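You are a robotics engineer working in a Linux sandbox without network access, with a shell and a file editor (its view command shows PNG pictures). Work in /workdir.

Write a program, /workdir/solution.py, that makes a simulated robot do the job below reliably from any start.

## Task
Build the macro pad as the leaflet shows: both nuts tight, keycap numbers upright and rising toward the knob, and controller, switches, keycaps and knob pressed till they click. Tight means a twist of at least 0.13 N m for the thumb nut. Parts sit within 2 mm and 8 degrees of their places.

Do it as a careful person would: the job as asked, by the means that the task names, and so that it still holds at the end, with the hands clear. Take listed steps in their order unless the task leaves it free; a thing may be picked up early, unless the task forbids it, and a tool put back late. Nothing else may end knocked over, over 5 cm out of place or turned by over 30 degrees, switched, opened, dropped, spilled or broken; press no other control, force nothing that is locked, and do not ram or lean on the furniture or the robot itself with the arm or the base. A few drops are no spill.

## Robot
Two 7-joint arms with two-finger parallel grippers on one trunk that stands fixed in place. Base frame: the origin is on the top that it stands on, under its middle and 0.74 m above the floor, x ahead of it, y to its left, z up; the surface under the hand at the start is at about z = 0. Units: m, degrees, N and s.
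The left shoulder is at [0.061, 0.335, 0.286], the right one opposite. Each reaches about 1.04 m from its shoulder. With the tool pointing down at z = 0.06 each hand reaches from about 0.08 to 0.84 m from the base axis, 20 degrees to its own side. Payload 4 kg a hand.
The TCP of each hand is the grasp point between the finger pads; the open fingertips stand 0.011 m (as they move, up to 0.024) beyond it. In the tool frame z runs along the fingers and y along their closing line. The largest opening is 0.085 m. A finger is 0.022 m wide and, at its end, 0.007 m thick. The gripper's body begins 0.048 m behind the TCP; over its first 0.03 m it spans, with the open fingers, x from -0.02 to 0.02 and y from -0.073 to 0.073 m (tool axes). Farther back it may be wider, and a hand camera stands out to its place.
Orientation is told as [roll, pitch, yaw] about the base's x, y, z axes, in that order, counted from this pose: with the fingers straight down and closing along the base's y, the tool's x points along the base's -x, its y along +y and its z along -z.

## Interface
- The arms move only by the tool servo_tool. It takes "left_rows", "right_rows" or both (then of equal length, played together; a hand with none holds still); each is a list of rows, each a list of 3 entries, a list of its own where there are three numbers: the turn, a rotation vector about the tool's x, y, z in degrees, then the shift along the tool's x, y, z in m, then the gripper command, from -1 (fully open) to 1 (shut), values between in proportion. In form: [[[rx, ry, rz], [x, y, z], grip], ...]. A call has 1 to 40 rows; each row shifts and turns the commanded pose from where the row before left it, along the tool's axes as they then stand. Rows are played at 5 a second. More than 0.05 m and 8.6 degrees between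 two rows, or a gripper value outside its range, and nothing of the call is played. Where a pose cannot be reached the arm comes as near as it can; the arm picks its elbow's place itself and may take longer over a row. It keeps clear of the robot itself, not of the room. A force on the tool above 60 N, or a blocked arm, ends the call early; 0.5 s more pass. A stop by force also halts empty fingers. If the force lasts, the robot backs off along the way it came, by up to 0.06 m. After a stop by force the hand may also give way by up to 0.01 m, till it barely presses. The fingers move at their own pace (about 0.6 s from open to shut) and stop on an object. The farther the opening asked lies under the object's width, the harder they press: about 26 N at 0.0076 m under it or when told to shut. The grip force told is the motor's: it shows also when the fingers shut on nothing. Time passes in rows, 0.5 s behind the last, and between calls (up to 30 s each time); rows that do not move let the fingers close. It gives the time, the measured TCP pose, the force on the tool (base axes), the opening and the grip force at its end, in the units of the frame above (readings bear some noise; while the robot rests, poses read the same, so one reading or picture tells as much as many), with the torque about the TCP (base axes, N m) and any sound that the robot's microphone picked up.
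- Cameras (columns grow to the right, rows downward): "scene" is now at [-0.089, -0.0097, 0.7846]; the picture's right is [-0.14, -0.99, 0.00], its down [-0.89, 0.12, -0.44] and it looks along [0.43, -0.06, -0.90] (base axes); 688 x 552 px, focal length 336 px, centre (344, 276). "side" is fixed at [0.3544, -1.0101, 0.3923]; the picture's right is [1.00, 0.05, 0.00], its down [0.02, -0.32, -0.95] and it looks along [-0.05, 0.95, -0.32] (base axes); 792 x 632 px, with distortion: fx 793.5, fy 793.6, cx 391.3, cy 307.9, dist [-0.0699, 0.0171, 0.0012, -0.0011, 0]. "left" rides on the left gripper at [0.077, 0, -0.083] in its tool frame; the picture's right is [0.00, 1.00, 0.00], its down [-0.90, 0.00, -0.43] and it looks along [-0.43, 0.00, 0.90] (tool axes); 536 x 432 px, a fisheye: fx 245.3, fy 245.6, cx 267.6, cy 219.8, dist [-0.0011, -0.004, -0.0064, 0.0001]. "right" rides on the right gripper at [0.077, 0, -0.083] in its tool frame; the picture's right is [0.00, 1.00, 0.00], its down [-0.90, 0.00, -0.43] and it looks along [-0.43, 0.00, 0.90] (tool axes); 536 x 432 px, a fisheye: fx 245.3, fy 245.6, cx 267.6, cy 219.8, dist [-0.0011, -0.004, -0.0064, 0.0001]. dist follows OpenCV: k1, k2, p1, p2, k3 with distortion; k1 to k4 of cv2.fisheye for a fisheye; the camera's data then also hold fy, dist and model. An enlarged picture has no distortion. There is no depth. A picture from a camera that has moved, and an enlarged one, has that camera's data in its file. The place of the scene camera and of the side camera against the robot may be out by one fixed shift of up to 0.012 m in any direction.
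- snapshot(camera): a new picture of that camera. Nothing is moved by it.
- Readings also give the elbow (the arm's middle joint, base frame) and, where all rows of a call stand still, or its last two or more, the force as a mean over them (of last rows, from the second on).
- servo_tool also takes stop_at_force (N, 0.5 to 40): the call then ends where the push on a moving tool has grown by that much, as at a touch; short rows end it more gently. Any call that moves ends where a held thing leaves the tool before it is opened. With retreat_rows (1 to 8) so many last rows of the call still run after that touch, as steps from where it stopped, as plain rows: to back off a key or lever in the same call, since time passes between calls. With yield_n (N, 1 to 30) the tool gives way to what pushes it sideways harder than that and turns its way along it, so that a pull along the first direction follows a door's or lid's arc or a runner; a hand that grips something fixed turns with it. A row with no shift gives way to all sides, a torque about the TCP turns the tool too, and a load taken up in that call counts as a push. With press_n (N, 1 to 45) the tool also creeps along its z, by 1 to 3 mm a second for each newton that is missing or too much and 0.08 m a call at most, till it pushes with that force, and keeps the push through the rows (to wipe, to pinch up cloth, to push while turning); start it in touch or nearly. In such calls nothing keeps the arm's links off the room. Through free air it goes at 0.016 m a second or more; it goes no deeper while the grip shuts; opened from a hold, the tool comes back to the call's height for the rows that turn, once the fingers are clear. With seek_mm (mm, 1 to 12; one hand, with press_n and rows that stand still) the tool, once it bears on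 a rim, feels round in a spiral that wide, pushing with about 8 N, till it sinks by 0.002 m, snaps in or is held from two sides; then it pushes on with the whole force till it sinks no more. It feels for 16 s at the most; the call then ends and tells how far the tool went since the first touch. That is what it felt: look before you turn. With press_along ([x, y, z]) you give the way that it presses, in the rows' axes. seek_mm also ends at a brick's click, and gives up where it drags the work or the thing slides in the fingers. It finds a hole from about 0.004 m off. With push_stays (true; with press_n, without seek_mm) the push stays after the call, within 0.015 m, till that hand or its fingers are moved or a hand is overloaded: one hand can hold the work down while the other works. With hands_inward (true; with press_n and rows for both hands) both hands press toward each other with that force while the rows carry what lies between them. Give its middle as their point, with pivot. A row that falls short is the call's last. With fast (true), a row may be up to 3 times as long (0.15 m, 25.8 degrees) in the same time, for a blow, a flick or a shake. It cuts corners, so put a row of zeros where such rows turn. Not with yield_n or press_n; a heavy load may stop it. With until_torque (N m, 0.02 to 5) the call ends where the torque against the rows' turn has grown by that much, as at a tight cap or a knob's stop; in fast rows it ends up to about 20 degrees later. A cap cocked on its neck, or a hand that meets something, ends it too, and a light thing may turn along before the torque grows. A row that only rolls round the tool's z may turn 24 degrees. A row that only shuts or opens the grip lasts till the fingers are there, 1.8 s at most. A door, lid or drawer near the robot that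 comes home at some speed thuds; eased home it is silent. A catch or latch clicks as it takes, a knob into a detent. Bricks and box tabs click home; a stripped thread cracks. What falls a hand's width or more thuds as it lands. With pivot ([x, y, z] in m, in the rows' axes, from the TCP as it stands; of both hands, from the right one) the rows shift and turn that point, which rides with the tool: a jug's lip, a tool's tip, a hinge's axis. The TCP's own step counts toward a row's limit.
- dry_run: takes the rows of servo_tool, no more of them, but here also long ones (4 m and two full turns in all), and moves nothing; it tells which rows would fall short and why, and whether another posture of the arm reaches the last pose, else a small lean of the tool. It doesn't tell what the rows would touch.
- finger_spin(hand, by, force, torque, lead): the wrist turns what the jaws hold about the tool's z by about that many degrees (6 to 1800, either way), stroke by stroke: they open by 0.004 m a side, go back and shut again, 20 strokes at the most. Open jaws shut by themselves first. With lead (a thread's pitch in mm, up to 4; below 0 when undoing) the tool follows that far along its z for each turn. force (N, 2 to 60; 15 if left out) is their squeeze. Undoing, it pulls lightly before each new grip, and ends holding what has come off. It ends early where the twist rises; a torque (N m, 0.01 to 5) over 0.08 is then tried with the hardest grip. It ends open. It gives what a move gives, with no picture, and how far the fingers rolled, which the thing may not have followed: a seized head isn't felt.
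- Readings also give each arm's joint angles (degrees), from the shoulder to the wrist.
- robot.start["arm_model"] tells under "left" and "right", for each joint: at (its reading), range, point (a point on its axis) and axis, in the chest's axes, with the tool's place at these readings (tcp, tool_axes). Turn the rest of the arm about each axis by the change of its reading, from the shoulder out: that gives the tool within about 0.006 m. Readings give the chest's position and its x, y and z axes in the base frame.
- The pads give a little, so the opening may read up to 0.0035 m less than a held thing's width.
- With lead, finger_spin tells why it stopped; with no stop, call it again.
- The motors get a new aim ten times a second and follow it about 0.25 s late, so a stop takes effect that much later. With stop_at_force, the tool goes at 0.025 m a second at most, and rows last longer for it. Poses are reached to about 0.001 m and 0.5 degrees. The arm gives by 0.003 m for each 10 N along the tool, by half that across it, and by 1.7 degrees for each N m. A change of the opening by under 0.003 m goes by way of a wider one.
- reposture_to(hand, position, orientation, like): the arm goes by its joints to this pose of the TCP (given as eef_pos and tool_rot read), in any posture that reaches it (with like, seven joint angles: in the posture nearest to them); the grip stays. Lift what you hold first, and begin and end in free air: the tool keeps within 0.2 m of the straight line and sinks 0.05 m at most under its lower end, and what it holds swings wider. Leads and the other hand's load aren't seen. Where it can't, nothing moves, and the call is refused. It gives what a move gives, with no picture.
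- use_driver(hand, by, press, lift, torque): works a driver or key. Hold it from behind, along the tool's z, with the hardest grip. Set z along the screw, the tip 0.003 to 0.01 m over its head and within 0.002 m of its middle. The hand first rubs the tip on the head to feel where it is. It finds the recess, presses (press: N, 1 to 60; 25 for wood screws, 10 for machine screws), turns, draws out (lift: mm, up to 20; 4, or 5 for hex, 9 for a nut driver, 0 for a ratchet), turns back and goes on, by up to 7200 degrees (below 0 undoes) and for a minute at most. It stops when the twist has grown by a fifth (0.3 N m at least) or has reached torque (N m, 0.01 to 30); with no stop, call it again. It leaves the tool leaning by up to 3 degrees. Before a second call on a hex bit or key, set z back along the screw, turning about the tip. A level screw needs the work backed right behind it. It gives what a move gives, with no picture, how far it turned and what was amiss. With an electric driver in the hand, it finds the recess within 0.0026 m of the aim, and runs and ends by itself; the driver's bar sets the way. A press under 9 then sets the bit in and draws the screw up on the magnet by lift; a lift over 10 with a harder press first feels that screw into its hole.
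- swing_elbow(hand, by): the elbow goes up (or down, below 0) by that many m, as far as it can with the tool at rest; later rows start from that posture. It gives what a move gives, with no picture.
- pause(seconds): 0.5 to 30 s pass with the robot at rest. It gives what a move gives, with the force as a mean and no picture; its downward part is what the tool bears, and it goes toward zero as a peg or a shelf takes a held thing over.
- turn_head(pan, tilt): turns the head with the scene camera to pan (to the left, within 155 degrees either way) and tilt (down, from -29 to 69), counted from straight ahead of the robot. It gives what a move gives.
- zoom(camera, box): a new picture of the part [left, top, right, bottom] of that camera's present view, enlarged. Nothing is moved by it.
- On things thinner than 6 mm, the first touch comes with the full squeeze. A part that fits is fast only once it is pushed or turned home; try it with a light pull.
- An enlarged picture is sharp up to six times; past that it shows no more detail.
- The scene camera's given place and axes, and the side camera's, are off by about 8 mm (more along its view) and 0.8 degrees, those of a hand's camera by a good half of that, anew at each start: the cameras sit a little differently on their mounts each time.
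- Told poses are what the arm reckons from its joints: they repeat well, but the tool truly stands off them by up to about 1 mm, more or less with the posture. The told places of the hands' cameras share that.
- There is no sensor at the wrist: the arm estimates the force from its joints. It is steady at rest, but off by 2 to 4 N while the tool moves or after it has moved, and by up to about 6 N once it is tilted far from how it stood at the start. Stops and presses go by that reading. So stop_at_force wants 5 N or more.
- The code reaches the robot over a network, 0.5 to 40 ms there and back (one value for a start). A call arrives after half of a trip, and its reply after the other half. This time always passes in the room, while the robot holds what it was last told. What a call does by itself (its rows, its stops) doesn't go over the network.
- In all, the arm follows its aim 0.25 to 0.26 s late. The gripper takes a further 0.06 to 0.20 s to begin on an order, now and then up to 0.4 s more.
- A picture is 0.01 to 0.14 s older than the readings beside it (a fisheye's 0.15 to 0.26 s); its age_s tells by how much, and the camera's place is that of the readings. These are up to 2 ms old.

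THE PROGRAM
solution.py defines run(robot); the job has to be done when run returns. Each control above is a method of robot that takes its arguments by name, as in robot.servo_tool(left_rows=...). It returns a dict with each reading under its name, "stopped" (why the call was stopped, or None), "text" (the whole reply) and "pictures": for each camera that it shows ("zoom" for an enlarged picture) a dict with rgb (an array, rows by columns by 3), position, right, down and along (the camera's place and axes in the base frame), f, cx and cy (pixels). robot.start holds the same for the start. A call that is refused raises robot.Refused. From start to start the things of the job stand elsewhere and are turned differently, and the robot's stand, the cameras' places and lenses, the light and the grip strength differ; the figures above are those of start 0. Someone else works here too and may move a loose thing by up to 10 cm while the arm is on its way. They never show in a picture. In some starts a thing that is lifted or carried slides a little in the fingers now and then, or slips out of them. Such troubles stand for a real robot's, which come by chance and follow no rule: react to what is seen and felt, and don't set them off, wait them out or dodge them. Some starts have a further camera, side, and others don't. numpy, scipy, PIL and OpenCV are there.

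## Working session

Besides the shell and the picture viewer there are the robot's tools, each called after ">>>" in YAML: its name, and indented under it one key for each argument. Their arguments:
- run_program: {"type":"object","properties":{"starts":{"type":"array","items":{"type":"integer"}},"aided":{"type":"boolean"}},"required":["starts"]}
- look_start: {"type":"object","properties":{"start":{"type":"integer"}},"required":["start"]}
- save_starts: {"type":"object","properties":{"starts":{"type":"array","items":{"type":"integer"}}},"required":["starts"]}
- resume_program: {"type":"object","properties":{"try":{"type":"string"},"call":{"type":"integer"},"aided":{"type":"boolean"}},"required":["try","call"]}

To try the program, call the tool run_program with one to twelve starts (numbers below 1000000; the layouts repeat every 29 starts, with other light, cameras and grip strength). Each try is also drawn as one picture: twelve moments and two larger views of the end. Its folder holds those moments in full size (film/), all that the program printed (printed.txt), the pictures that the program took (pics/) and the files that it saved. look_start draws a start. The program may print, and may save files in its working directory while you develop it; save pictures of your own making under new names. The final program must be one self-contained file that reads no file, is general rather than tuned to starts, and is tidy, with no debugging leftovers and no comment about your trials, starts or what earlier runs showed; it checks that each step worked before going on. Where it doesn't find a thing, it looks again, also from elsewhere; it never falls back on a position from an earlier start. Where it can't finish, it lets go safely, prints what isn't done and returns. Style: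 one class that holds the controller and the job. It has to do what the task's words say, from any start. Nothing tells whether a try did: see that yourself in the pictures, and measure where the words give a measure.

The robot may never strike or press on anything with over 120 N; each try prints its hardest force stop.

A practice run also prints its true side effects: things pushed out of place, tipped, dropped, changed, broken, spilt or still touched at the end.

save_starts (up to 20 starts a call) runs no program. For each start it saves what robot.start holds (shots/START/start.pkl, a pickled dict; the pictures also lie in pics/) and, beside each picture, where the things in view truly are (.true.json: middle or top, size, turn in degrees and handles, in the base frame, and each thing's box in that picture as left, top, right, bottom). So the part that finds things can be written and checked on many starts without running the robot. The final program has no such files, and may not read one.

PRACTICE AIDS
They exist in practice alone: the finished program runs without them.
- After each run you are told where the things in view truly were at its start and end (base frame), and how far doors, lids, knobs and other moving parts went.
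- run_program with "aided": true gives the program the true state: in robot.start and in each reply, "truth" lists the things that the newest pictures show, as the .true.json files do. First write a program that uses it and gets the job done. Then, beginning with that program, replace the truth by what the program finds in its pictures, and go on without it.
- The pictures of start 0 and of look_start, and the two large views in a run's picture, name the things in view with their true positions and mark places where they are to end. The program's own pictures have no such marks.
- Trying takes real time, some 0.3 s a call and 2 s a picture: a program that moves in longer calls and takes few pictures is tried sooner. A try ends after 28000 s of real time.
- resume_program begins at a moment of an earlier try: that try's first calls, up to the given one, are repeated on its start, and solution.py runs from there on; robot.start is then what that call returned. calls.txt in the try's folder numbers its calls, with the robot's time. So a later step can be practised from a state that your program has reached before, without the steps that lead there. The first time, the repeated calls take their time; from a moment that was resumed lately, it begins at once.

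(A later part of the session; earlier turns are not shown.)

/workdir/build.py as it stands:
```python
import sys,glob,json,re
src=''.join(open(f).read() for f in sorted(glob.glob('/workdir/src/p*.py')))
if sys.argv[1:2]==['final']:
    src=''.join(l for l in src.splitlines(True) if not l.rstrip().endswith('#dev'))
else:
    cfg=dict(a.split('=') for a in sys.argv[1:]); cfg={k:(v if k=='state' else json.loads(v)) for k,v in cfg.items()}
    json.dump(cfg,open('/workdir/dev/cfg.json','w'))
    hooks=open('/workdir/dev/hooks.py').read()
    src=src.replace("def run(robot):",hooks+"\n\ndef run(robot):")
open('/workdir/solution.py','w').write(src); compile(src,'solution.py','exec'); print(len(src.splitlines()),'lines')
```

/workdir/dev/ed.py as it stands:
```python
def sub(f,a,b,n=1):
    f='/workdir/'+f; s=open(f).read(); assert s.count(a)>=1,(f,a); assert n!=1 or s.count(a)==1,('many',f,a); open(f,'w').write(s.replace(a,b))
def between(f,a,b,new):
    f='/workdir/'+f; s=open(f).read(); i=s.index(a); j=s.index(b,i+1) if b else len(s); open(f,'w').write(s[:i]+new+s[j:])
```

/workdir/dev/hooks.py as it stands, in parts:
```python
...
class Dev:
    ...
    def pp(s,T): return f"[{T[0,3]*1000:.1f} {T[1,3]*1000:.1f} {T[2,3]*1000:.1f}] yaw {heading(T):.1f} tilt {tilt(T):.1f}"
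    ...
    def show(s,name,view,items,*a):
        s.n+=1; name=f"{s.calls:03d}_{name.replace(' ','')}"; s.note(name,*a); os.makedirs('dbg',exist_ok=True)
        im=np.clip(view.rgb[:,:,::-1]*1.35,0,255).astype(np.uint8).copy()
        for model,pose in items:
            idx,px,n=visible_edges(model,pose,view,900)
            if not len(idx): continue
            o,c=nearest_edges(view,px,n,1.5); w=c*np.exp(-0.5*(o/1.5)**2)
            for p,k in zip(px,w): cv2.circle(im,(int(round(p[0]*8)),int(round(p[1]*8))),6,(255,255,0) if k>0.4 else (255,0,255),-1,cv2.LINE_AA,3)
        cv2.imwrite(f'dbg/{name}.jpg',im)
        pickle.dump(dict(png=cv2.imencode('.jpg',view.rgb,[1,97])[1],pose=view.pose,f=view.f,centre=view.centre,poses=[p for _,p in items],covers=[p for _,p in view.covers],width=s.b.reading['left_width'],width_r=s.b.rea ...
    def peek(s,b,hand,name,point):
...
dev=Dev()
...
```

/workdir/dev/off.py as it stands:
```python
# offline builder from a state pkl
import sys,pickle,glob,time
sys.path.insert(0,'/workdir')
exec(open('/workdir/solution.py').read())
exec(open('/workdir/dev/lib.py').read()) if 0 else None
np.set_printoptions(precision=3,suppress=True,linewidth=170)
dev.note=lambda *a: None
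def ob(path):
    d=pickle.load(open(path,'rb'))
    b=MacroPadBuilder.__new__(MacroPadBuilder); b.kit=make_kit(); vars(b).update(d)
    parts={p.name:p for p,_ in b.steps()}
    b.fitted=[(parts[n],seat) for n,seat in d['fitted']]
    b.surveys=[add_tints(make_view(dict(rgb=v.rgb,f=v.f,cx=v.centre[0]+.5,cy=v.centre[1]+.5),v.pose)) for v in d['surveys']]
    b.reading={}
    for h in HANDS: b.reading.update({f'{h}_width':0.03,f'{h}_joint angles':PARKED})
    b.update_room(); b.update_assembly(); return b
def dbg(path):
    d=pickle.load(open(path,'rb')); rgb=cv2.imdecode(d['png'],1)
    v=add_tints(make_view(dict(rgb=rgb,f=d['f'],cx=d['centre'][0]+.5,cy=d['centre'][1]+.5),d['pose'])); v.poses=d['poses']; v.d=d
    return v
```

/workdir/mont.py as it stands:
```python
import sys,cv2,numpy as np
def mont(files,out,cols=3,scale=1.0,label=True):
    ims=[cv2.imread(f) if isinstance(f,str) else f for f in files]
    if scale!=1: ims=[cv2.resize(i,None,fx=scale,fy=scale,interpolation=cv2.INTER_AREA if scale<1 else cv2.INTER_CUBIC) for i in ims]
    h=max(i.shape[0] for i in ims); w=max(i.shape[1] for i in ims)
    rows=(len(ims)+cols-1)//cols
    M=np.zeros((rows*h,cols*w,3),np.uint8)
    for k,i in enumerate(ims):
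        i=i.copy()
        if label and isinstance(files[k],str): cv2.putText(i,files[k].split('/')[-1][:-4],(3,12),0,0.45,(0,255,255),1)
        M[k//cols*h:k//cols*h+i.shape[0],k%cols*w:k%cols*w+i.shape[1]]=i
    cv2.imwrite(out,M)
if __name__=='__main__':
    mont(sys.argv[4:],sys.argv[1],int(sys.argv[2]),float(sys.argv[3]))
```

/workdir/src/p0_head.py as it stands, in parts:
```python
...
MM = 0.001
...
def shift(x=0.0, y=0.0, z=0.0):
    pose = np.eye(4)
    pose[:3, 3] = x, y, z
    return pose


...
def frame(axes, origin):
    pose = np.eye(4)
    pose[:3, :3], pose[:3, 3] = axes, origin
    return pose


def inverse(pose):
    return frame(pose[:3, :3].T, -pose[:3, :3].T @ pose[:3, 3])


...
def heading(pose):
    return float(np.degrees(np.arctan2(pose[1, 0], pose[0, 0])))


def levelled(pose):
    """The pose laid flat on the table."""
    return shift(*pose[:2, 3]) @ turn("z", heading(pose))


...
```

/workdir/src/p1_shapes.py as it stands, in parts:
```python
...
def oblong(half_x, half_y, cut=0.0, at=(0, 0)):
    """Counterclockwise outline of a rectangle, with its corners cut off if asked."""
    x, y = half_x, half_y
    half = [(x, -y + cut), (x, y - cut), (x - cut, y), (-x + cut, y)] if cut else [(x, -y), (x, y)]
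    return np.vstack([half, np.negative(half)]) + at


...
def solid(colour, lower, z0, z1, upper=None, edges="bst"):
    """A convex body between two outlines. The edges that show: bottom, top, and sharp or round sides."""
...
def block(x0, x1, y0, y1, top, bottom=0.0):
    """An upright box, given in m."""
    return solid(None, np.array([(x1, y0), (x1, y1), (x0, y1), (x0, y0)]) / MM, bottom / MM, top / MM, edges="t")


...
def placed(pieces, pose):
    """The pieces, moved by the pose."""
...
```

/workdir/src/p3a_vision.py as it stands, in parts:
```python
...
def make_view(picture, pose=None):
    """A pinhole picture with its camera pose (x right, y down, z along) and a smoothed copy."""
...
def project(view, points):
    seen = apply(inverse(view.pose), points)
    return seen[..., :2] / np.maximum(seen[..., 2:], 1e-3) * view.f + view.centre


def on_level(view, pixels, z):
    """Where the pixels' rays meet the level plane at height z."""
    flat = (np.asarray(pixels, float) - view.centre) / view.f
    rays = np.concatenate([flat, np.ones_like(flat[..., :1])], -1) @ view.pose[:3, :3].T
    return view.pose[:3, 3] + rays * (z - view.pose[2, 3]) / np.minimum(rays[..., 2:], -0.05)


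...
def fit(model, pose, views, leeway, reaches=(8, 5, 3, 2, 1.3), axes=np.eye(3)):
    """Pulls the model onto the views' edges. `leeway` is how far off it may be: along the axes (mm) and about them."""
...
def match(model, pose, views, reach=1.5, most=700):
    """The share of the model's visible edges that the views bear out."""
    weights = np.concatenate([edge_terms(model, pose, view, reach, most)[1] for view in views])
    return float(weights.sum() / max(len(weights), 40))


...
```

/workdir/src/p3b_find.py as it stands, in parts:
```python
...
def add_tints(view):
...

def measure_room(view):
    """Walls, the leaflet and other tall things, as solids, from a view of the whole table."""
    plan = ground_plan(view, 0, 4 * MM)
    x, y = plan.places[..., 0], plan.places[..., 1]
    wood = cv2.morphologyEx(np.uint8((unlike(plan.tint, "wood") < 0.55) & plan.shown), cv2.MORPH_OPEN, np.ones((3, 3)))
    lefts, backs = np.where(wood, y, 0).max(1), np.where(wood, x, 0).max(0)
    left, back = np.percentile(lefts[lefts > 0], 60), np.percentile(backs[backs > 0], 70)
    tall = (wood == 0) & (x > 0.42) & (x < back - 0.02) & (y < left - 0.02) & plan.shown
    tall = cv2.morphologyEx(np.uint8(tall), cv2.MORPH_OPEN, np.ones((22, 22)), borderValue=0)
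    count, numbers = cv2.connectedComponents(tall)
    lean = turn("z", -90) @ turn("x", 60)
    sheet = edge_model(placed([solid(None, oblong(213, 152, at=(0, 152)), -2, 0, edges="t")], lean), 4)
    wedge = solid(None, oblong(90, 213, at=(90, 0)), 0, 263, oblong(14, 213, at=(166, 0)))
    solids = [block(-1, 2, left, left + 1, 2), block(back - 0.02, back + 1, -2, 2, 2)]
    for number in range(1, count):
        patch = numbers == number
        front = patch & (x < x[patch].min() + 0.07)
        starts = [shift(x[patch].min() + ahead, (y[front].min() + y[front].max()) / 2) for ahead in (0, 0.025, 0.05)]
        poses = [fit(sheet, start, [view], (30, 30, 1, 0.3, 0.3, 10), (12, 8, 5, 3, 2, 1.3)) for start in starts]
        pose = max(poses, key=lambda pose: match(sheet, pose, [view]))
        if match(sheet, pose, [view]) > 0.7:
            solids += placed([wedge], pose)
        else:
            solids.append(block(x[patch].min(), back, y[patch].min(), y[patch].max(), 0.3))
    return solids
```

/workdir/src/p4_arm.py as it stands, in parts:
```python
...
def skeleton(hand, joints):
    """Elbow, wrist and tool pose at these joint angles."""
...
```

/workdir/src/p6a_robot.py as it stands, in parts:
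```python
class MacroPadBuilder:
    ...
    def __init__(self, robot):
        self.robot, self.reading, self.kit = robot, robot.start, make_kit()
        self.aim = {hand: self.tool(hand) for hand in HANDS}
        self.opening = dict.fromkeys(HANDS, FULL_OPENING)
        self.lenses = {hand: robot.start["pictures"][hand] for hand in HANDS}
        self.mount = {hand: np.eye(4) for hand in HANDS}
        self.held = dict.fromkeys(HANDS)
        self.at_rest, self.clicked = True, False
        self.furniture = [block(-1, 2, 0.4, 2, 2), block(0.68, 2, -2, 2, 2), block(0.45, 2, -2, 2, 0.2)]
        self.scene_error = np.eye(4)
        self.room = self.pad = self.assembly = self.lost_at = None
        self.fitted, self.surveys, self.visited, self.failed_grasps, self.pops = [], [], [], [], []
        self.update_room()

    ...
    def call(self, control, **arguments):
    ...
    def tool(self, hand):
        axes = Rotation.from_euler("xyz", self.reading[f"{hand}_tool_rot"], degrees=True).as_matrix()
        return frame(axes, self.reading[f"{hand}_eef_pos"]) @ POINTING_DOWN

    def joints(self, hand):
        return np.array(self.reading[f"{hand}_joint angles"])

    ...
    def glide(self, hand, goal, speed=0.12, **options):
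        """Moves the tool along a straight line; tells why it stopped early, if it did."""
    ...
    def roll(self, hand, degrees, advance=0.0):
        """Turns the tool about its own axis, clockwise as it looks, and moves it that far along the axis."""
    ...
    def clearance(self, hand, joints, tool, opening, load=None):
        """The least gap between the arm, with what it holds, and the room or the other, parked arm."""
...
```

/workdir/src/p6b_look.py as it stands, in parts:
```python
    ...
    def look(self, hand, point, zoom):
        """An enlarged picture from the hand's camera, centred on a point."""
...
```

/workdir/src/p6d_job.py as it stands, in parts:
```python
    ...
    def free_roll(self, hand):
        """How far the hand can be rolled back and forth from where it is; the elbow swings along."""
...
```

```bash
cd /workdir && cat > /tmp/t.py <<'E'
exec(open('/workdir/dev/off.py').read())
import re
seen=set()
for f in sorted(glob.glob('runs/02[789]_start*/state_*.pkl'),key=lambda f:(f.split('/')[1][:3]!='029',int(f.split('_')[-1][:-4]))):
    s=f.split('/')[1]
    if s in seen: continue
    seen.add(s)
    d=pickle.load(open(f,'rb'))
    print(s,[(np.round(p.corners.min(0)[:2],2).tolist(),np.round(p.corners.max(0),2).tolist()) for p in d['furniture'][2:]])
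d=pickle.load(open('runs/029_start11/state_20.pkl','rb'))
cv2.imwrite('/tmp/m.png',cv2.resize(d['surveys'][0].rgb[:,:,::-1],None,fx=1.5,fy=1.5))
E
python3 /tmp/t.py
```

```text
029_start4 [([0.5, -0.85], [0.74, -0.57, 0.3]), ([0.5, 0.02], [0.7, 0.45, 0.26])]
029_start12 [([0.45, -0.96], [0.64, -0.53, 0.26]), ([0.47, -0.08], [0.67, 0.35, 0.26])]
029_start10 [([0.5, -0.47], [0.74, 0.01, 0.3])]
029_start11 [([0.47, -0.29], [0.71, 0.18, 0.3]), ([0.47, -0.85], [0.71, -0.65, 0.3])]
029_start8 [([0.45, -0.27], [0.65, 0.17, 0.26]), ([0.48, -0.85], [0.72, -0.68, 0.3])]
029_start7 [([0.52, -0.29], [0.72, 0.14, 0.26])]
029_start14 [([0.43, -0.85], [0.68, -0.62, 0.3]), ([0.44, -0.13], [0.63, 0.3, 0.26])]
029_start13 [([0.5, -0.85], [0.76, -0.58, 0.3]), ([0.52, -0.06], [0.74, 0.38, 0.26])]
029_start15 [([0.5, -0.85], [0.75, -0.59, 0.3]), ([0.5, -0.03], [0.73, 0.41, 0.26])]
029_start17 [([0.48, -0.85], [0.73, -0.61, 0.3]), ([0.49, -0.16], [0.69, 0.27, 0.26])]
029_start18 [([0.48, -0.16], [0.72, 0.31, 0.3]), ([0.49, -0.85], [0.72, -0.65, 0.3])]
029_start9 [([0.48, -0.85], [0.73, -0.57, 0.3]), ([0.51, -0.09], [0.71, 0.34, 0.26])]
027_start0 [([0.47, -0.85], [0.71, -0.75, 0.3]), ([0.49, -0.24], [0.68, 0.19, 0.26])]
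028_start1 [([0.48, -0.2], [0.71, 0.24, 0.26]), ([0.5, -0.85], [0.74, -0.68, 0.3])]
028_start5 [([0.5, -0.85], [0.74, -0.73, 0.3]), ([0.49, -0.22], [0.7, 0.22, 0.26])]
028_start3 [([0.46, -0.85], [0.7, -0.73, 0.3]), ([0.46, -0.36], [0.69, 0.09, 0.26])]
027_start13 [([0.5, -0.85], [0.76, -0.58, 0.3]), ([0.52, -0.06], [0.74, 0.38, 0.26])]
027_start12 [([0.45, -0.96], [0.63, -0.53, 0.26]), ([0.47, -0.08], [0.67, 0.35, 0.26])]
028_start0 [([0.47, -0.85], [0.71, -0.75, 0.3]), ([0.49, -0.24], [0.68, 0.19, 0.26])]
028_start12 [([0.45, -0.96], [0.63, -0.53, 0.26]), ([0.47, -0.08], [0.67, 0.35, 0.26])]
028_start10 [([0.5, -0.47], [0.74, 0.01, 0.3])]
028_start8 [([0.45, -0.27], [0.65, 0.17, 0.26]), ([0.48, -0.85], [0.73, -0.68, 0.3])]
027_start1 [([0.48, -0.2], [0.71, 0.24, 0.26]), ([0.5, -0.85], [0.74, -0.68, 0.3])]
028_start2 [([0.45, -0.85], [0.69, -0.73, 0.3]), ([0.44, -0.19], [0.66, 0.25, 0.27])]
027_start5 [([0.5, -0.85], [0.74, -0.73, 0.3]), ([0.49, -0.22], [0.7, 0.22, 0.26])]
028_start13 [([0.5, -0.85], [0.76, -0.58, 0.3]), ([0.52, -0.06], [0.74, 0.38, 0.26])]
027_start16 [([0.48, -0.85], [0.73, -0.58, 0.3]), ([0.51, -0.13], [0.7, 0.3, 0.26])]
028_start16 [([0.48, -0.85], [0.73, -0.58, 0.3]), ([0.51, -0.13], [0.7, 0.3, 0.26])]
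028_start6 [([0.49, -0.85], [0.73, -0.58, 0.3]), ([0.52, -0.17], [0.72, 0.26, 0.26])]
028_start19 [([0.49, -0.85], [0.73, -0.69, 0.3]), ([0.49, -0.22], [0.71, 0.23, 0.26])]
```

View /tmp/m.png

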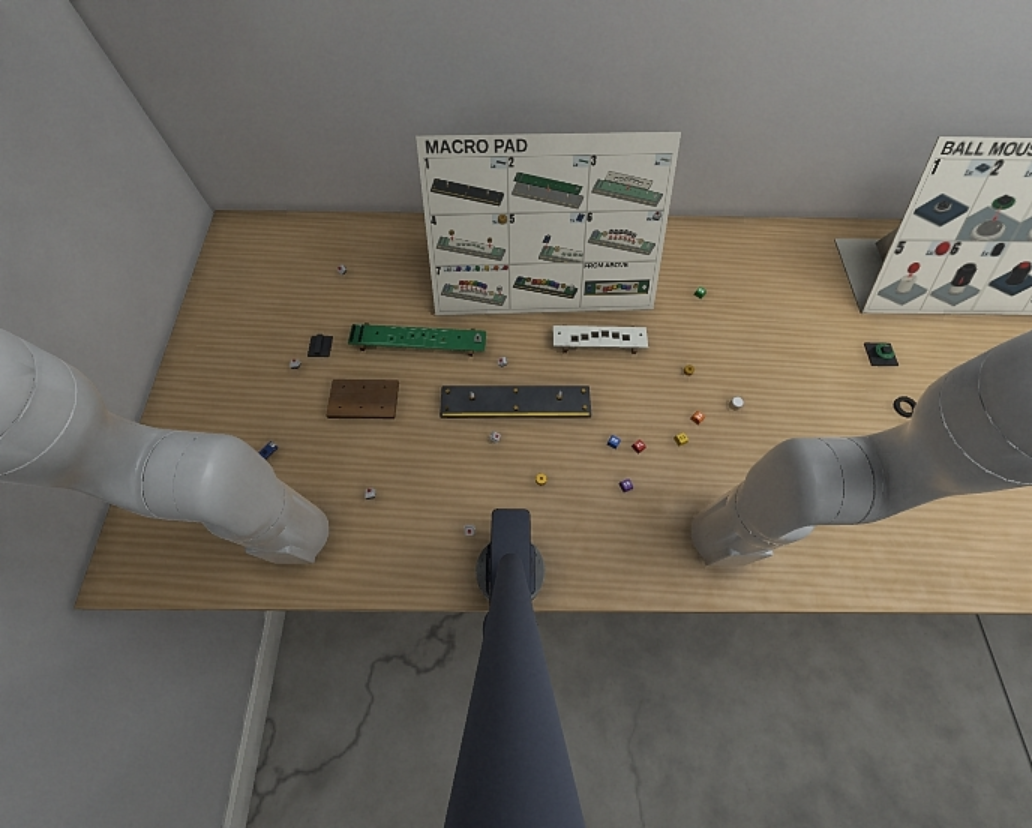

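```bash
cd /workdir && cat > /tmp/t.py <<'E'
exec(open('/workdir/dev/off.py').read())
import inspect
src=open('src/p3b_find.py').read()
s=src[src.index('def measure_room'):].replace("        if match(sheet, pose, [view]) > 0.7:","        print('   ',[(round(match(sheet,p,[view]),2),dev.pp(p)) for p in poses]); dev.show('sheet',view,[(sheet,pose)]) if SHOW and number==WANT else 0\n        if match(sheet, pose, [view]) > 0.7:")
exec(s)
dev.b=Record(reading={'left_width':0,'right_width':0})
os.chdir('/tmp')
for k,run in enumerate(('029_start11','029_start10','029_start18','029_start7','029_start4')):
    f=sorted(glob.glob(f'/workdir/runs/{run}/state_*.pkl'))[0]; d=pickle.load(open(f,'rb')); v=d['surveys'][0]
    v=add_tints(make_view(dict(rgb=v.rgb,f=v.f,cx=v.centre[0]+.5,cy=v.centre[1]+.5),inverse(d['scene_error'])@v.pose))
    print(run); SHOW=k<3; WANT=1; dev.calls=k; measure_room(v)
E
python3 /tmp/t.py; python3 mont.py /tmp/m.png 3 0.7 /tmp/dbg/00[012]_sheet.jpg
```

```text
029_start11
    [(0.48, '[466.9 -63.2 -0.4] yaw 2.6 tilt 0.0'), (0.48, '[467.5 -62.6 -0.3] yaw 2.3 tilt 0.0'), (0.49, '[468.0 -62.2 -0.3] yaw 2.1 tilt 0.0')]
    [(0.33, '[455.1 -763.5 -0.1] yaw 3.2 tilt 0.0'), (0.25, '[469.2 -765.4 -0.1] yaw 11.9 tilt 0.0'), (0.21, '[488.7 -773.2 -0.0] yaw 7.6 tilt 0.0')]
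029_start10
    [(0.65, '[493.2 -212.7 -1.0] yaw 1.8 tilt 0.3'), (0.65, '[493.4 -212.7 -1.1] yaw 1.8 tilt 0.3'), (0.65, '[493.6 -212.7 -1.1] yaw 1.7 tilt 0.3')]
029_start18
    [(0.54, '[480.0 57.1 -0.5] yaw 1.1 tilt 0.1'), (0.53, '[480.5 57.2 -0.5] yaw 1.1 tilt 0.0'), (0.53, '[480.9 57.3 -0.5] yaw 1.1 tilt 0.0')]
    [(0.46, '[476.6 -764.3 -0.3] yaw 3.8 tilt 0.1'), (0.46, '[476.9 -764.1 -0.3] yaw 3.7 tilt 0.1'), (0.37, '[474.5 -724.7 -0.4] yaw 3.9 tilt 0.1')]
029_start7
    [(0.92, '[530.5 -81.9 -0.6] yaw 2.9 tilt 0.1'), (0.92, '[530.5 -81.9 -0.7] yaw 2.9 tilt 0.1'), (0.92, '[530.6 -81.9 -0.7] yaw 2.9 tilt 0.1')]
029_start4
    [(0.53, '[494.9 -688.9 -0.0] yaw 1.0 tilt 0.0'), (0.53, '[495.0 -688.8 -0.0] yaw 1.0 tilt 0.0'), (0.53, '[495.1 -688.8 -0.1] yaw 0.9 tilt 0.0')]
    [(0.88, '[511.0 239.4 -0.6] yaw -2.5 tilt 0.2'), (0.88, '[511.0 239.5 -0.6] yaw -2.5 tilt 0.2'), (0.88, '[511.1 239.5 -0.7] yaw -2.5 tilt 0.2')]
```

View /tmp/m.png

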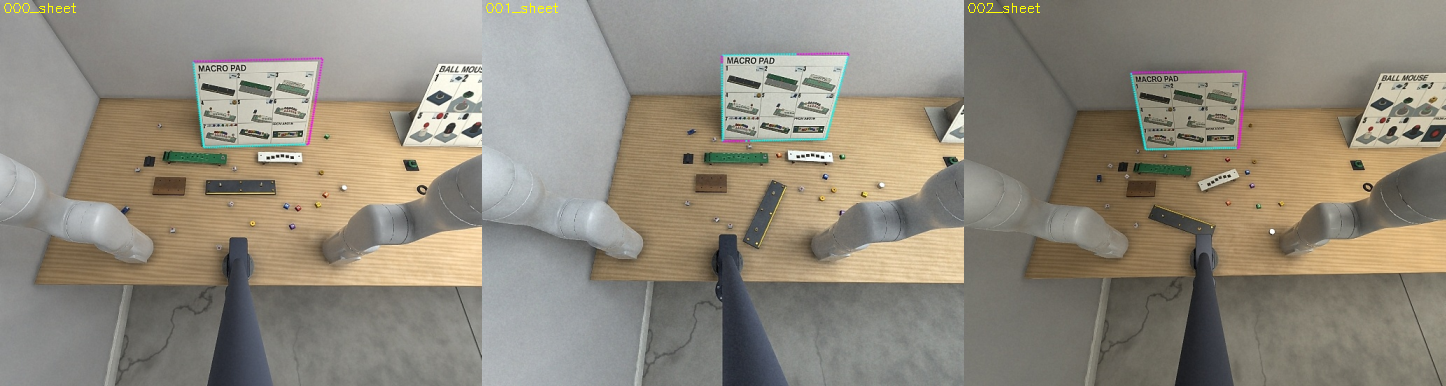

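```bash
cd /workdir && cat > /tmp/e.py <<'E'
exec(open('dev/ed.py').read())
between('src/p3b_find.py',"    wedge = solid(None, oblong(90, 213",None,'''    solids = [block(-1, 2, left, left + 1, 2), block(back - 0.02, back + 1, -2, 2, 2)]
    for number in range(1, count):
        patch = numbers == number
        front = patch & (x < x[patch].min() + 0.07)
        starts = [shift(x[patch].min() + ahead, (y[front].min() + y[front].max()) / 2) for ahead in (0, 0.025, 0.05)]
        poses = [fit(sheet, start, [view], (30, 30, 12, 0.5, 0.5, 10), (12, 8, 5, 3, 2, 1.3)) for start in starts]
        pose, half = max(poses, key=lambda pose: match(sheet, pose, [view])), 213
        if match(sheet, pose, [view]) > 0.6:
            pose = levelled(frame(pose[:3, :3], on_level(view, project(view, pose[:3, 3]), 0)))
        else:
            pose, half = shift(x[patch].min(), (y[patch].min() + y[patch].max()) / 2), np.ptp(y[patch]) / 2 / MM
        solids += placed([solid(None, oblong(90, half, at=(90, 0)), 0, 263, oblong(14, half, at=(166, 0)))], pose)
    return solids
''')
E
python3 /tmp/e.py; python3 build.py; cat > /tmp/t.py <<'E'
exec(open('/workdir/dev/off.py').read())
src=open('src/p3b_find.py').read()
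s=src[src.index('def measure_room'):].replace("        if match(sheet, pose, [view]) > 0.6:","        print('   ',round(match(sheet,pose,[view]),2),dev.pp(pose),np.round([x[patch].min(),y[patch].min(),y[patch].max()],3),end='')\n        if match(sheet, pose, [view]) > 0.6:")
exec(s)
for run in sorted(glob.glob('runs/02[89]_start*')):
    f=sorted(glob.glob(f'{run}/state_*.pkl'))[0]; d=pickle.load(open(f,'rb')); v=d['surveys'][0]
    v=add_tints(make_view(dict(rgb=v.rgb,f=v.f,cx=v.centre[0]+.5,cy=v.centre[1]+.5),inverse(d['scene_error'])@v.pose))
    print(run[5:],end=''); measure_room(v); print(' err',d['scene_error'][:2,3]*1000)
E
python3 /tmp/t.py
```

```text
1874 lines
028_start0    0.26 [464.4 -799.5 -1.8] yaw 1.6 tilt 0.0 [ 0.468 -0.846 -0.754]    0.94 [492.2 -25.7 2.2] yaw -1.9 tilt 0.1 [ 0.492 -0.262  0.21 ] err [-6.423 14.747]
028_start1    0.95 [514.3 12.0 -10.3] yaw 6.9 tilt 0.1 [ 0.496 -0.206  0.262]    0.42 [499.7 -798.5 -0.1] yaw 1.7 tilt 0.0 [ 0.504 -0.846 -0.682] err [7.532 9.62 ]
028_start10    0.94 [506.2 -212.2 -14.4] yaw -0.5 tilt 0.1 [ 0.5   -0.466  0.006] err [ 1.115 15.797]
028_start12    0.93 [457.5 -753.4 -5.6] yaw 0.1 tilt 0.3 [ 0.46  -0.846 -0.534]    0.95 [479.1 130.3 0.2] yaw 3.7 tilt 0.1 [ 0.476 -0.082  0.394] err [-8.745  4.381]
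028_start13    0.54 [509.8 -701.3 -9.5] yaw -0.6 tilt 0.1 [ 0.504 -0.846 -0.578]    0.94 [545.2 166.7 -4.8] yaw -4.4 tilt 0.1 [ 0.536 -0.05   0.41 ] err [-6.212  1.959]
028_start16    0.54 [476.2 -692.3 -3.9] yaw -0.4 tilt 0.0 [ 0.476 -0.846 -0.578]    0.95 [521.2 81.3 -2.8] yaw 1.5 tilt 0.0 [ 0.52  -0.138  0.33 ] err [11.42  -4.817]
028_start19    0.55 [486.6 -802.4 -1.6] yaw -0.2 tilt 0.0 [ 0.492 -0.846 -0.69 ]    0.92 [518.2 12.8 -12.0] yaw -4.9 tilt 0.1 [ 0.504 -0.222  0.242] err [ 1.817 10.529]
028_start2    0.24 [441.4 -826.4 3.5] yaw 2.6 tilt 0.0 [ 0.448 -0.846 -0.734]    0.94 [454.6 22.4 9.2] yaw 5.3 tilt 0.1 [ 0.452 -0.202  0.282] err [ 6.574 -3.382]
028_start3    0.25 [457.4 -799.9 -0.9] yaw 2.8 tilt 0.0 [ 0.464 -0.846 -0.73 ]    0.94 [487.8 -144.7 -5.0] yaw 6.5 tilt 0.1 [ 0.472 -0.374  0.086] err [-15.56    1.776]
028_start5    0.39 [492.5 -774.5 -0.6] yaw 0.4 tilt 0.1 [ 0.496 -0.846 -0.73 ]    0.92 [505.4 9.7 2.2] yaw -4.8 tilt 0.0 [ 0.508 -0.23   0.246] err [ 2.899 -1.651]
028_start6    0.54 [485.8 -691.0 -3.8] yaw -0.1 tilt 0.1 [ 0.488 -0.846 -0.578]    0.93 [531.3 47.1 -1.5] yaw -1.5 tilt 0.1 [ 0.532 -0.174  0.282] err [6.634 1.383]
028_start8    0.93 [467.5 -43.2 -10.9] yaw -3.1 tilt 0.0 [ 0.46  -0.294  0.194]    0.56 [484.2 -795.7 -4.1] yaw 0.7 tilt 0.1 [ 0.484 -0.846 -0.678] err [10.987  3.074]
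029_start10    0.94 [506.2 -212.2 -14.3] yaw -0.5 tilt 0.1 [ 0.5   -0.466  0.006] err [ 0.515 16.217]
029_start11    0.93 [485.3 -55.9 -22.5] yaw 1.9 tilt 0.3 [ 0.468 -0.286  0.178]    0.44 [478.3 -782.0 -20.4] yaw 0.8 tilt 0.1 [ 0.472 -0.846 -0.646] err [12.701 -8.491]
029_start12    0.93 [457.8 -753.7 -5.7] yaw 0.2 tilt 0.3 [ 0.46  -0.846 -0.534]    0.95 [479.2 130.4 0.1] yaw 3.7 tilt 0.1 [ 0.476 -0.082  0.394] err [-8.739  4.76 ]
029_start13    0.56 [506.5 -699.4 -7.3] yaw -0.2 tilt 0.1 [ 0.504 -0.846 -0.578]    0.94 [544.9 166.7 -4.6] yaw -4.4 tilt 0.1 [ 0.536 -0.05   0.41 ] err [-6.701  1.541]
029_start14    0.55 [433.7 -739.7 -5.7] yaw -0.1 tilt 0.2 [ 0.432 -0.846 -0.622]    0.93 [444.7 89.1 -2.7] yaw -0.9 tilt 0.1 [ 0.444 -0.134  0.342] err [ 6.788 -3.239]
029_start15    0.52 [498.0 -707.8 -7.9] yaw -0.4 tilt 0.1 [ 0.496 -0.846 -0.586]    0.9 [532.9 205.1 -11.6] yaw -5.8 tilt 0.1 [ 0.516 -0.014  0.446] err [-12.641   5.755]
029_start17    0.56 [479.9 -732.4 -6.8] yaw 0.5 tilt 0.2 [ 0.48  -0.846 -0.614]    0.93 [499.6 54.0 0.3] yaw 2.2 tilt 0.1 [ 0.5   -0.17   0.306] err [-29.21  -14.576]
029_start18    0.94 [495.7 63.6 -18.8] yaw 1.4 tilt 0.1 [ 0.484 -0.158  0.31 ]    0.55 [494.1 -779.2 -14.8] yaw 1.7 tilt 0.0 [ 0.488 -0.846 -0.654] err [13.544 -4.861]
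029_start4    0.53 [495.4 -689.5 -0.5] yaw 1.0 tilt 0.1 [ 0.5   -0.846 -0.574]    0.9 [514.4 240.4 -3.9] yaw -2.2 tilt 0.1 [0.508 0.03  0.502] err [ 0.515 -6.814]
029_start7    0.94 [532.9 -82.0 -2.9] yaw 2.8 tilt 0.0 [ 0.528 -0.318  0.154] err [-10.199  -9.68 ]
029_start8    0.93 [467.3 -43.3 -10.7] yaw -3.1 tilt 0.0 [ 0.46  -0.294  0.19 ]    0.57 [484.2 -795.4 -4.6] yaw 0.5 tilt 0.0 [ 0.484 -0.846 -0.678] err [10.059  0.831]
029_start9    0.54 [485.0 -728.7 -8.7] yaw -0.5 tilt 0.0 [ 0.484 -0.846 -0.566]    0.94 [521.3 118.9 -0.9] yaw 1.9 tilt 0.1 [ 0.52  -0.094  0.37 ] err [ 4.986 -8.724]
```

```bash
cd /workdir && cat > dev/exp.py <<'E'
def exp1(b):
    hand='right'
    print(b.tool(hand)[:3,3],heading(b.tool(hand)),b.joints(hand), b.free_roll(hand))
    for way in (-5,5):
        r=b.robot.dry_run(right_rows=[[[0,0,way],[0,0,0],1.0]]*40); print(r['text'][:900]); print({k:v for k,v in r.items() if k not in('text','pictures')})
    b.opening[hand]=0.026; b.glide(hand,b.aim[hand])
    for way in (-5,5):
        r=b.robot.dry_run(right_rows=[[[0,0,way],[0,0,0],0.39]]*40); print(r['text'][:900])
    for by in (-80,160):
        s=b.roll(hand,by); print(by,s,heading(b.tool(hand)),b.joints(hand),b.reading['right_wrist_force'],b.clearance(hand,b.joints(hand),b.tool(hand),0.026)); print(b.reading['text'][:400])
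        b.call('snapshot',camera='side') if 'side' in b.robot.start['text'] else None
        dev.show('x',b.look(hand,np.array([0.07,0.0,0.1]),1.2),[])
    r=b.robot.finger_spin(hand=hand,by=360,lead=0.8,force=20,torque=0.2); print(r['text'][:1200])
    b.reading=r; print(heading(b.tool(hand)),b.joints(hand))
E
python3 build.py exp=1 call=132 state=/workdir/runs/029_start18/state_102.pkl save=false; sed -n 128,134p runs/029_start18/calls.txt | cut -c1-120
```

```text
1874 lines
128 144.7 s zoom
129 145.6 s servo_tool
130 147.2 s servo_tool
131 148.2 s pause
132 148.3 s zoom
133 149.3 s servo_tool
134 150.3 s pause
```

>>> resume_program:
  try: "029_start18"
  call: 132

```text
start 18: the program ran to its end; ended at 200 s after 16 calls; force stops 0; side effects: none; picture: runs/030_start18/film.png
truly, at the start (base frame, m): macro pad base middle [0.146, 0.086, 0.017], turned 70.0 degrees; circuit board middle [0.384, 0.177, 0.023], turned -95.0 degrees; switch plate middle [0.327, -0.067, 0.014], turned -69.0 degrees; thumb nut middle [0.419, -0.23, 0.006], turned 89.0 degrees; thumb nut middle [0.629, -0.235, 0.006], turned -179.0 degrees; blue controller middle [0.344, 0.447, 0.006], turned 101.0 degrees; key switch middle [0.35, 0.328, 0.008], turned 53.0 degrees; key switch middle [0.134, 0.262, 0.008], turned -57.0 degrees; key switch middle [0.455, 0.172, 0.008], turned -110.0 degrees; key switch middle [0.481, 0.299, 0.008], turned -74.0 degrees; key switch middle [0.406, 0.409, 0.008], turned 64.0 degrees; key switch middle [0.214, 0.388, 0.008], turned 103.0 degrees; red keycap middle [0.434, -0.112, 0.006], turned -55.0 degrees; orange keycap middle [0.224, -0.102, 0.006], turned -59.0 degrees; yellow keycap middle [0.217, -0.318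, 0.006], turned -59.0 degrees; green keycap middle [0.208, -0.225, 0.006], turned -172.0 degrees
truly, at the end (base frame, m): macro pad base middle [0.146, 0.086, 0.017], turned 70.0 degrees; circuit board middle [0.145, 0.086, 0.029], turned 70.0 degrees; switch plate middle [0.146, 0.086, 0.022], turned 70.0 degrees; thumb nut middle [0.115, 0.016, 0.034], turned 68.0 degrees; thumb nut middle [0.629, -0.235, 0.006], turned -179.0 degrees; blue controller middle [0.344, 0.447, 0.006], turned 101.0 degrees; key switch middle [0.35, 0.328, 0.008], turned 53.0 degrees; key switch middle [0.134, 0.262, 0.008], turned -57.0 degrees; key switch middle [0.455, 0.172, 0.008], turned -110.0 degrees; key switch middle [0.481, 0.299, 0.008], turned -74.0 degrees; key switch middle [0.406, 0.409, 0.008], turned 64.0 degrees; key switch middle [0.214, 0.388, 0.008], turned 103.0 degrees; red keycap middle [0.434, -0.112, 0.006], turned -55.0 degrees; orange keycap middle [0.224, -0.102, 0.006], turned -59.0 degrees; yellow keycap middle [0.217, -0.318, 0.006], turned -59.0 degrees; green keycap middle [0.208, -0.225, 0.006], turned -172.0 degrees
 by 0.0 m and 4.0 degrees; another posture of the arm reaches the last pose)
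{'stopped': None, 'right hand would fall short': "row 38, 39, 40 (row 38: the arm would meet the robot's body; short by 0.0 m and 4.0 degrees; another posture of the arm reaches the last pose)"}
every row is in reach
right hand would fall short: row 38, 39, 40 (row 38: the arm would meet the robot's body; short by 0.0 m and 4.0 degrees; another posture of the arm reaches the last pose)
-80 None 115.8 [ 64.2  33.2 -22.6 122.4  25.2  29.4   9.9] [0.3, 0.3, -2.0] -0.021467566611309604
t: 151.1
left_eef_pos: [0.4, 0.3302, 0.6594]
left_tool_rot: [-30.0, 0.2, 89.9]
left_wrist_force: [1.1, 0.0, 0.7]
left_moment: [0.02, 0.17, 0.19]
left_width: 0.0275
left_grasp_force: 0.1
left_joint angles: [5.2, -5.2, 4.5, 50.2, 0.5, 105.0, 89.8]
left_elbow: [0.023, 0.339, 0.7048]
right_eef_pos: [0.1145, 0.017, 0.0562]
right_tool_rot: [-0.3, -0.4, -64.2]
right_wrist_force: [0.3, 0.3, -2.0]
right_mo
160 None -44.7 [  96.3   31.5   21.2  124.   -23.6   28.5 -101.6] [1.6, 0.5, -1.2] -0.012146927140339544
t: 154.7
left_eef_pos: [0.4002, 0.3302, 0.6593]
left_tool_rot: [-30.0, 0.2, 89.9]
left_wrist_force: [1.6, -0.7, 0.3]
left_moment: [0.09, 0.19, 0.19]
left_width: 0.0275
left_grasp_force: 0.0
left_joint angles: [5.2, -5.1, 4.6, 50.1, 0.5, 105.0, 89.8]
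left_elbow: [0.023, 0.339, 0.7048]
right_eef_pos: [0.1148, 0.0171, 0.0559]
right_tool_rot: [0.2, 0.0, 135.3]
right_wrist_force: [1.6, 0.5, -1.2]
right
t: 187.2
left_eef_pos: [0.4001, 0.3302, 0.6594]
left_tool_rot: [-30.0, 0.2, 89.9]
left_wrist_force: [1.1, 0.6, 1.5]
left_mean force: [1.07, 0.68, 1.58]
left_moment: [-0.24, 0.2, 0.14]
left_width: 0.0275
left_grasp_force: 0.0
left_joint angles: [5.2, -5.2, 4.6, 50.1, 0.5, 105.0, 89.8]
left_elbow: [0.023, 0.339, 0.7048]
right_eef_pos: [0.1142, 0.0164, 0.056]
right_tool_rot: [0.5, -0.4, 135.3]
right_wrist_force: [0.5, 0.4, -1.3]
right_mean force: [0.56, 0.35, -1.32]
right_moment: [0.01, -0.04, -0.1]
right_width: 0.0268
right_grasp_force: 0.1
right_joint angles: [95.1, 31.3, 20.0, 124.0, -23.3, 28.4, -101.7]
right_elbow: [0.0459, -0.1098, 0.6439]
chest position: [0.0002, -0.0001, 0.2858]
chest axes: [[1.0, 0.0, 0.0], [0.0, 1.0, 0.0], [0.0, 0.0, 1.0]]
head pan, tilt: [0.0, 66.0]
fingers rolled: 360.0
strokes: 3
-44.7 [  95.1   31.3   20.   124.   -23.3   28.4 -101.7]
Not fitted: nut, nut, controller, switch, switch, switch, switch, switch, switch, keycap F1, keycap F2, keycap F3, keycap F4, keycap F5, keycap F6, knob.
```

```bash
cd /workdir && head -c 1500 runs/030_start18/printed.txt; ls runs/030_start18/dbg runs/030_start18/pics; python3 mont.py /tmp/m.png 2 0.9 runs/030_start18/dbg/*.jpg
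```

```text
[0.1149 0.0166 0.056 ] 35.60000000000001 [ 80.1  30.7  -0.6 123.1   0.2  26.6 -45.2] [-5, 50]
every row is in reach
{'stopped': None, 'every row is in reach': ''}
right hand would fall short: row 38, 39, 40 (row 38: the arm would meet the robot's body; short by 0.0 m and 4.0 degrees; another posture of the arm reaches the last pose)
{'stopped': None, 'right hand would fall short': "row 38, 39, 40 (row 38: the arm would meet the robot's body; short by 0.0 m and 4.0 degrees; another posture of the arm reaches the last pose)"}
every row is in reach
right hand would fall short: row 38, 39, 40 (row 38: the arm would meet the robot's body; short by 0.0 m and 4.0 degrees; another posture of the arm reaches the last pose)
-80 None 115.8 [ 64.2  33.2 -22.6 122.4  25.2  29.4   9.9] [0.3, 0.3, -2.0] -0.021467566611309604
t: 151.1
left_eef_pos: [0.4, 0.3302, 0.6594]
left_tool_rot: [-30.0, 0.2, 89.9]
left_wrist_force: [1.1, 0.0, 0.7]
left_moment: [0.02, 0.17, 0.19]
left_width: 0.0275
left_grasp_force: 0.1
left_joint angles: [5.2, -5.2, 4.5, 50.2, 0.5, 105.0, 89.8]
left_elbow: [0.023, 0.339, 0.7048]
right_eef_pos: [0.1145, 0.017, 0.0562]
right_tool_rot: [-0.3, -0.4, -64.2]
right_wrist_force: [0.3, 0.3, -2.0]
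right_mo
160 None -44.7 [  96.3   31.5   21.2  124.   -23.6   28.5 -101.6] [1.6, 0.5, -1.2] -0.012146927140339544
t: 154.7
left_eef_pos: [0.4002, 0.3302, 0.6593]
left_tool_rot: [-30.0, 0.2, 89.9]
left_wrist_force: [1.6, -0.7, 0.3]
left_moment: [0.09, 0.19, 0.19]
left_width: 0.0275
leftruns/030_start18/dbg:
136_x.jpg
136_x.pkl
139_x.jpg
139_x.pkl

runs/030_start18/pics:
154_zoom.json
154_zoom.png
162_zoom.json
162_zoom.png
165_zoom.json
165_zoom.png
```

View /tmp/m.png

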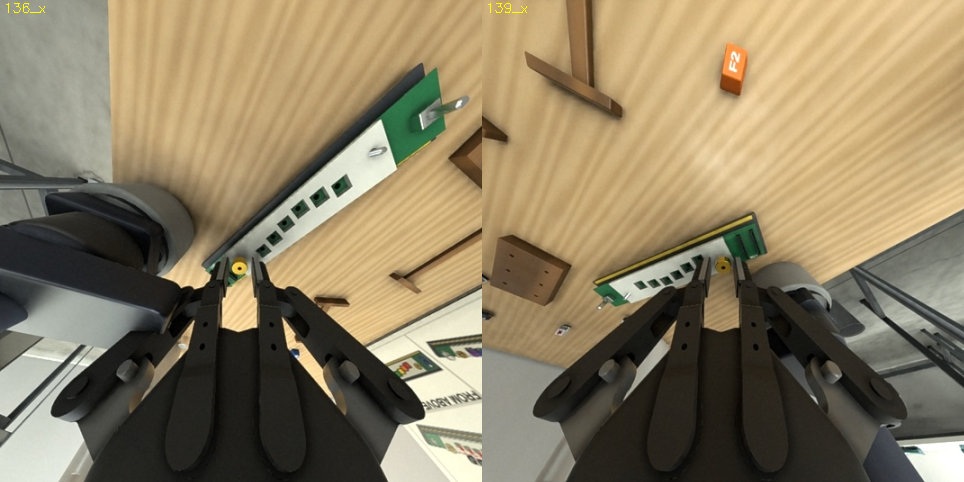

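```bash
cd /workdir && cat > /tmp/t.py <<'E'
exec(open('/workdir/dev/off.py').read())
import re
B=[];V=0;N=0;S=[]
for f in sorted(glob.glob('runs/029_start*/log.txt')):
    L=open(f).read().splitlines(); q0=None
    for i,l in enumerate(L):
        if ' grasp ' in l:
            hand=l.split()[4]; q0=np.array(l.split('[')[-1][:-1].split(),float)
            for m in L[i-1:i-4:-1]:
                t=m.split()
                if re.match(r'\d+_',t[3]): S.append((float(t[6]),t[3].split('_')[1])); break
        if ' seating ' in l and q0 is not None:
            q1=np.array(l.split('[')[-1].split(']')[0].split(),float); N+=1
            if ' via ' in L[i+1]:
                V+=1; vs=[np.array(x.split(),float) for x in re.findall(r'\[([^\]]*)\]',L[i+1])]
                print(f[5:16],[round(skeleton(hand,v)[2][2,3],2) for v in vs],end='; ')
            else:
                z=[skeleton(hand,q0+(q1-q0)*s)[2][2,3] for s in np.linspace(0,1,11)]; B.append((max(z)-0.1,min(z)-0.1))
            q0=None
B=np.array(B); print(N,V,np.percentile(B[:,0],[50,75,90,100]),np.percentile(B[:,1],[50,25,10,0])); print(sorted(S)[:12])
E
python3 /tmp/t.py
```

```text
029_start10 [np.float64(0.21)]; 029_start10 [np.float64(0.14)]; 029_start10 [np.float64(0.14)]; 029_start10 [np.float64(0.13)]; 029_start10 [np.float64(0.16)]; 029_start10 [np.float64(0.15)]; 029_start11 [np.float64(0.16)]; 029_start12 [np.float64(0.15)]; 029_start12 [np.float64(0.15)]; 029_start12 [np.float64(0.21)]; 029_start12 [np.float64(0.15)]; 029_start12 [np.float64(0.24)]; 029_start12 [np.float64(0.14)]; 029_start12 [np.float64(0.13)]; 029_start14 [np.float64(0.14)]; 029_start14 [np.float64(0.15)]; 029_start14 [np.float64(0.16)]; 029_start14 [np.float64(0.19)]; 029_start14 [np.float64(0.16)]; 029_start15 [np.float64(0.18)]; 029_start15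 [np.float64(0.18)]; 029_start15 [np.float64(0.14)]; 029_start15 [np.float64(0.14)]; 029_start15 [np.float64(0.11)]; 029_start15 [np.float64(0.13)]; 029_start17 [np.float64(0.12)]; 029_start17 [np.float64(0.12)]; 029_start17 [np.float64(0.11)]; 029_start17 [np.float64(0.21)]; 029_start17 [np.float64(0.16)]; 029_start17 [np.float64(0.13)]; 029_start18 [np.float64(0.15)]; 029_start7/ [np.float64(0.14)]; 029_start7/ [np.float64(0.23)]; 029_start7/ [np.float64(0.13)]; 029_start7/ [np.float64(0.14)]; 029_start7/ [np.float64(0.19)]; 029_start8/ [np.float64(0.15)]; 029_start8/ [np.float64(0.12)]; 029_start8/ [np.float64(0.15)]; 029_start8/ [np.float64(0.14)]; 029_start8/ [np.float64(0.13)]; 029_start9/ [np.float64(0.15)]; 029_start9/ [np.float64(0.22)]; 029_start9/ [np.float64(0.16)]; 029_start9/ [np.float64(0.19)]; 029_start9/ [np.float64(0.14)]; 145 47 [0.002 0.004 0.005 0.022] [-0.003 -0.004 -0.005 -0.012]
[(0.346, 'nut'), (0.364, 'keycapF2'), (0.375, 'keycapF2'), (0.376, 'keycapF2'), (0.384, 'nut'), (0.408, 'keycapF2'), (0.434, 'keycapF2'), (0.441, 'keycapF2'), (0.443, 'controller'), (0.446, 'keycapF2'), (0.481, 'board'), (0.486, 'keycapF1')]
```

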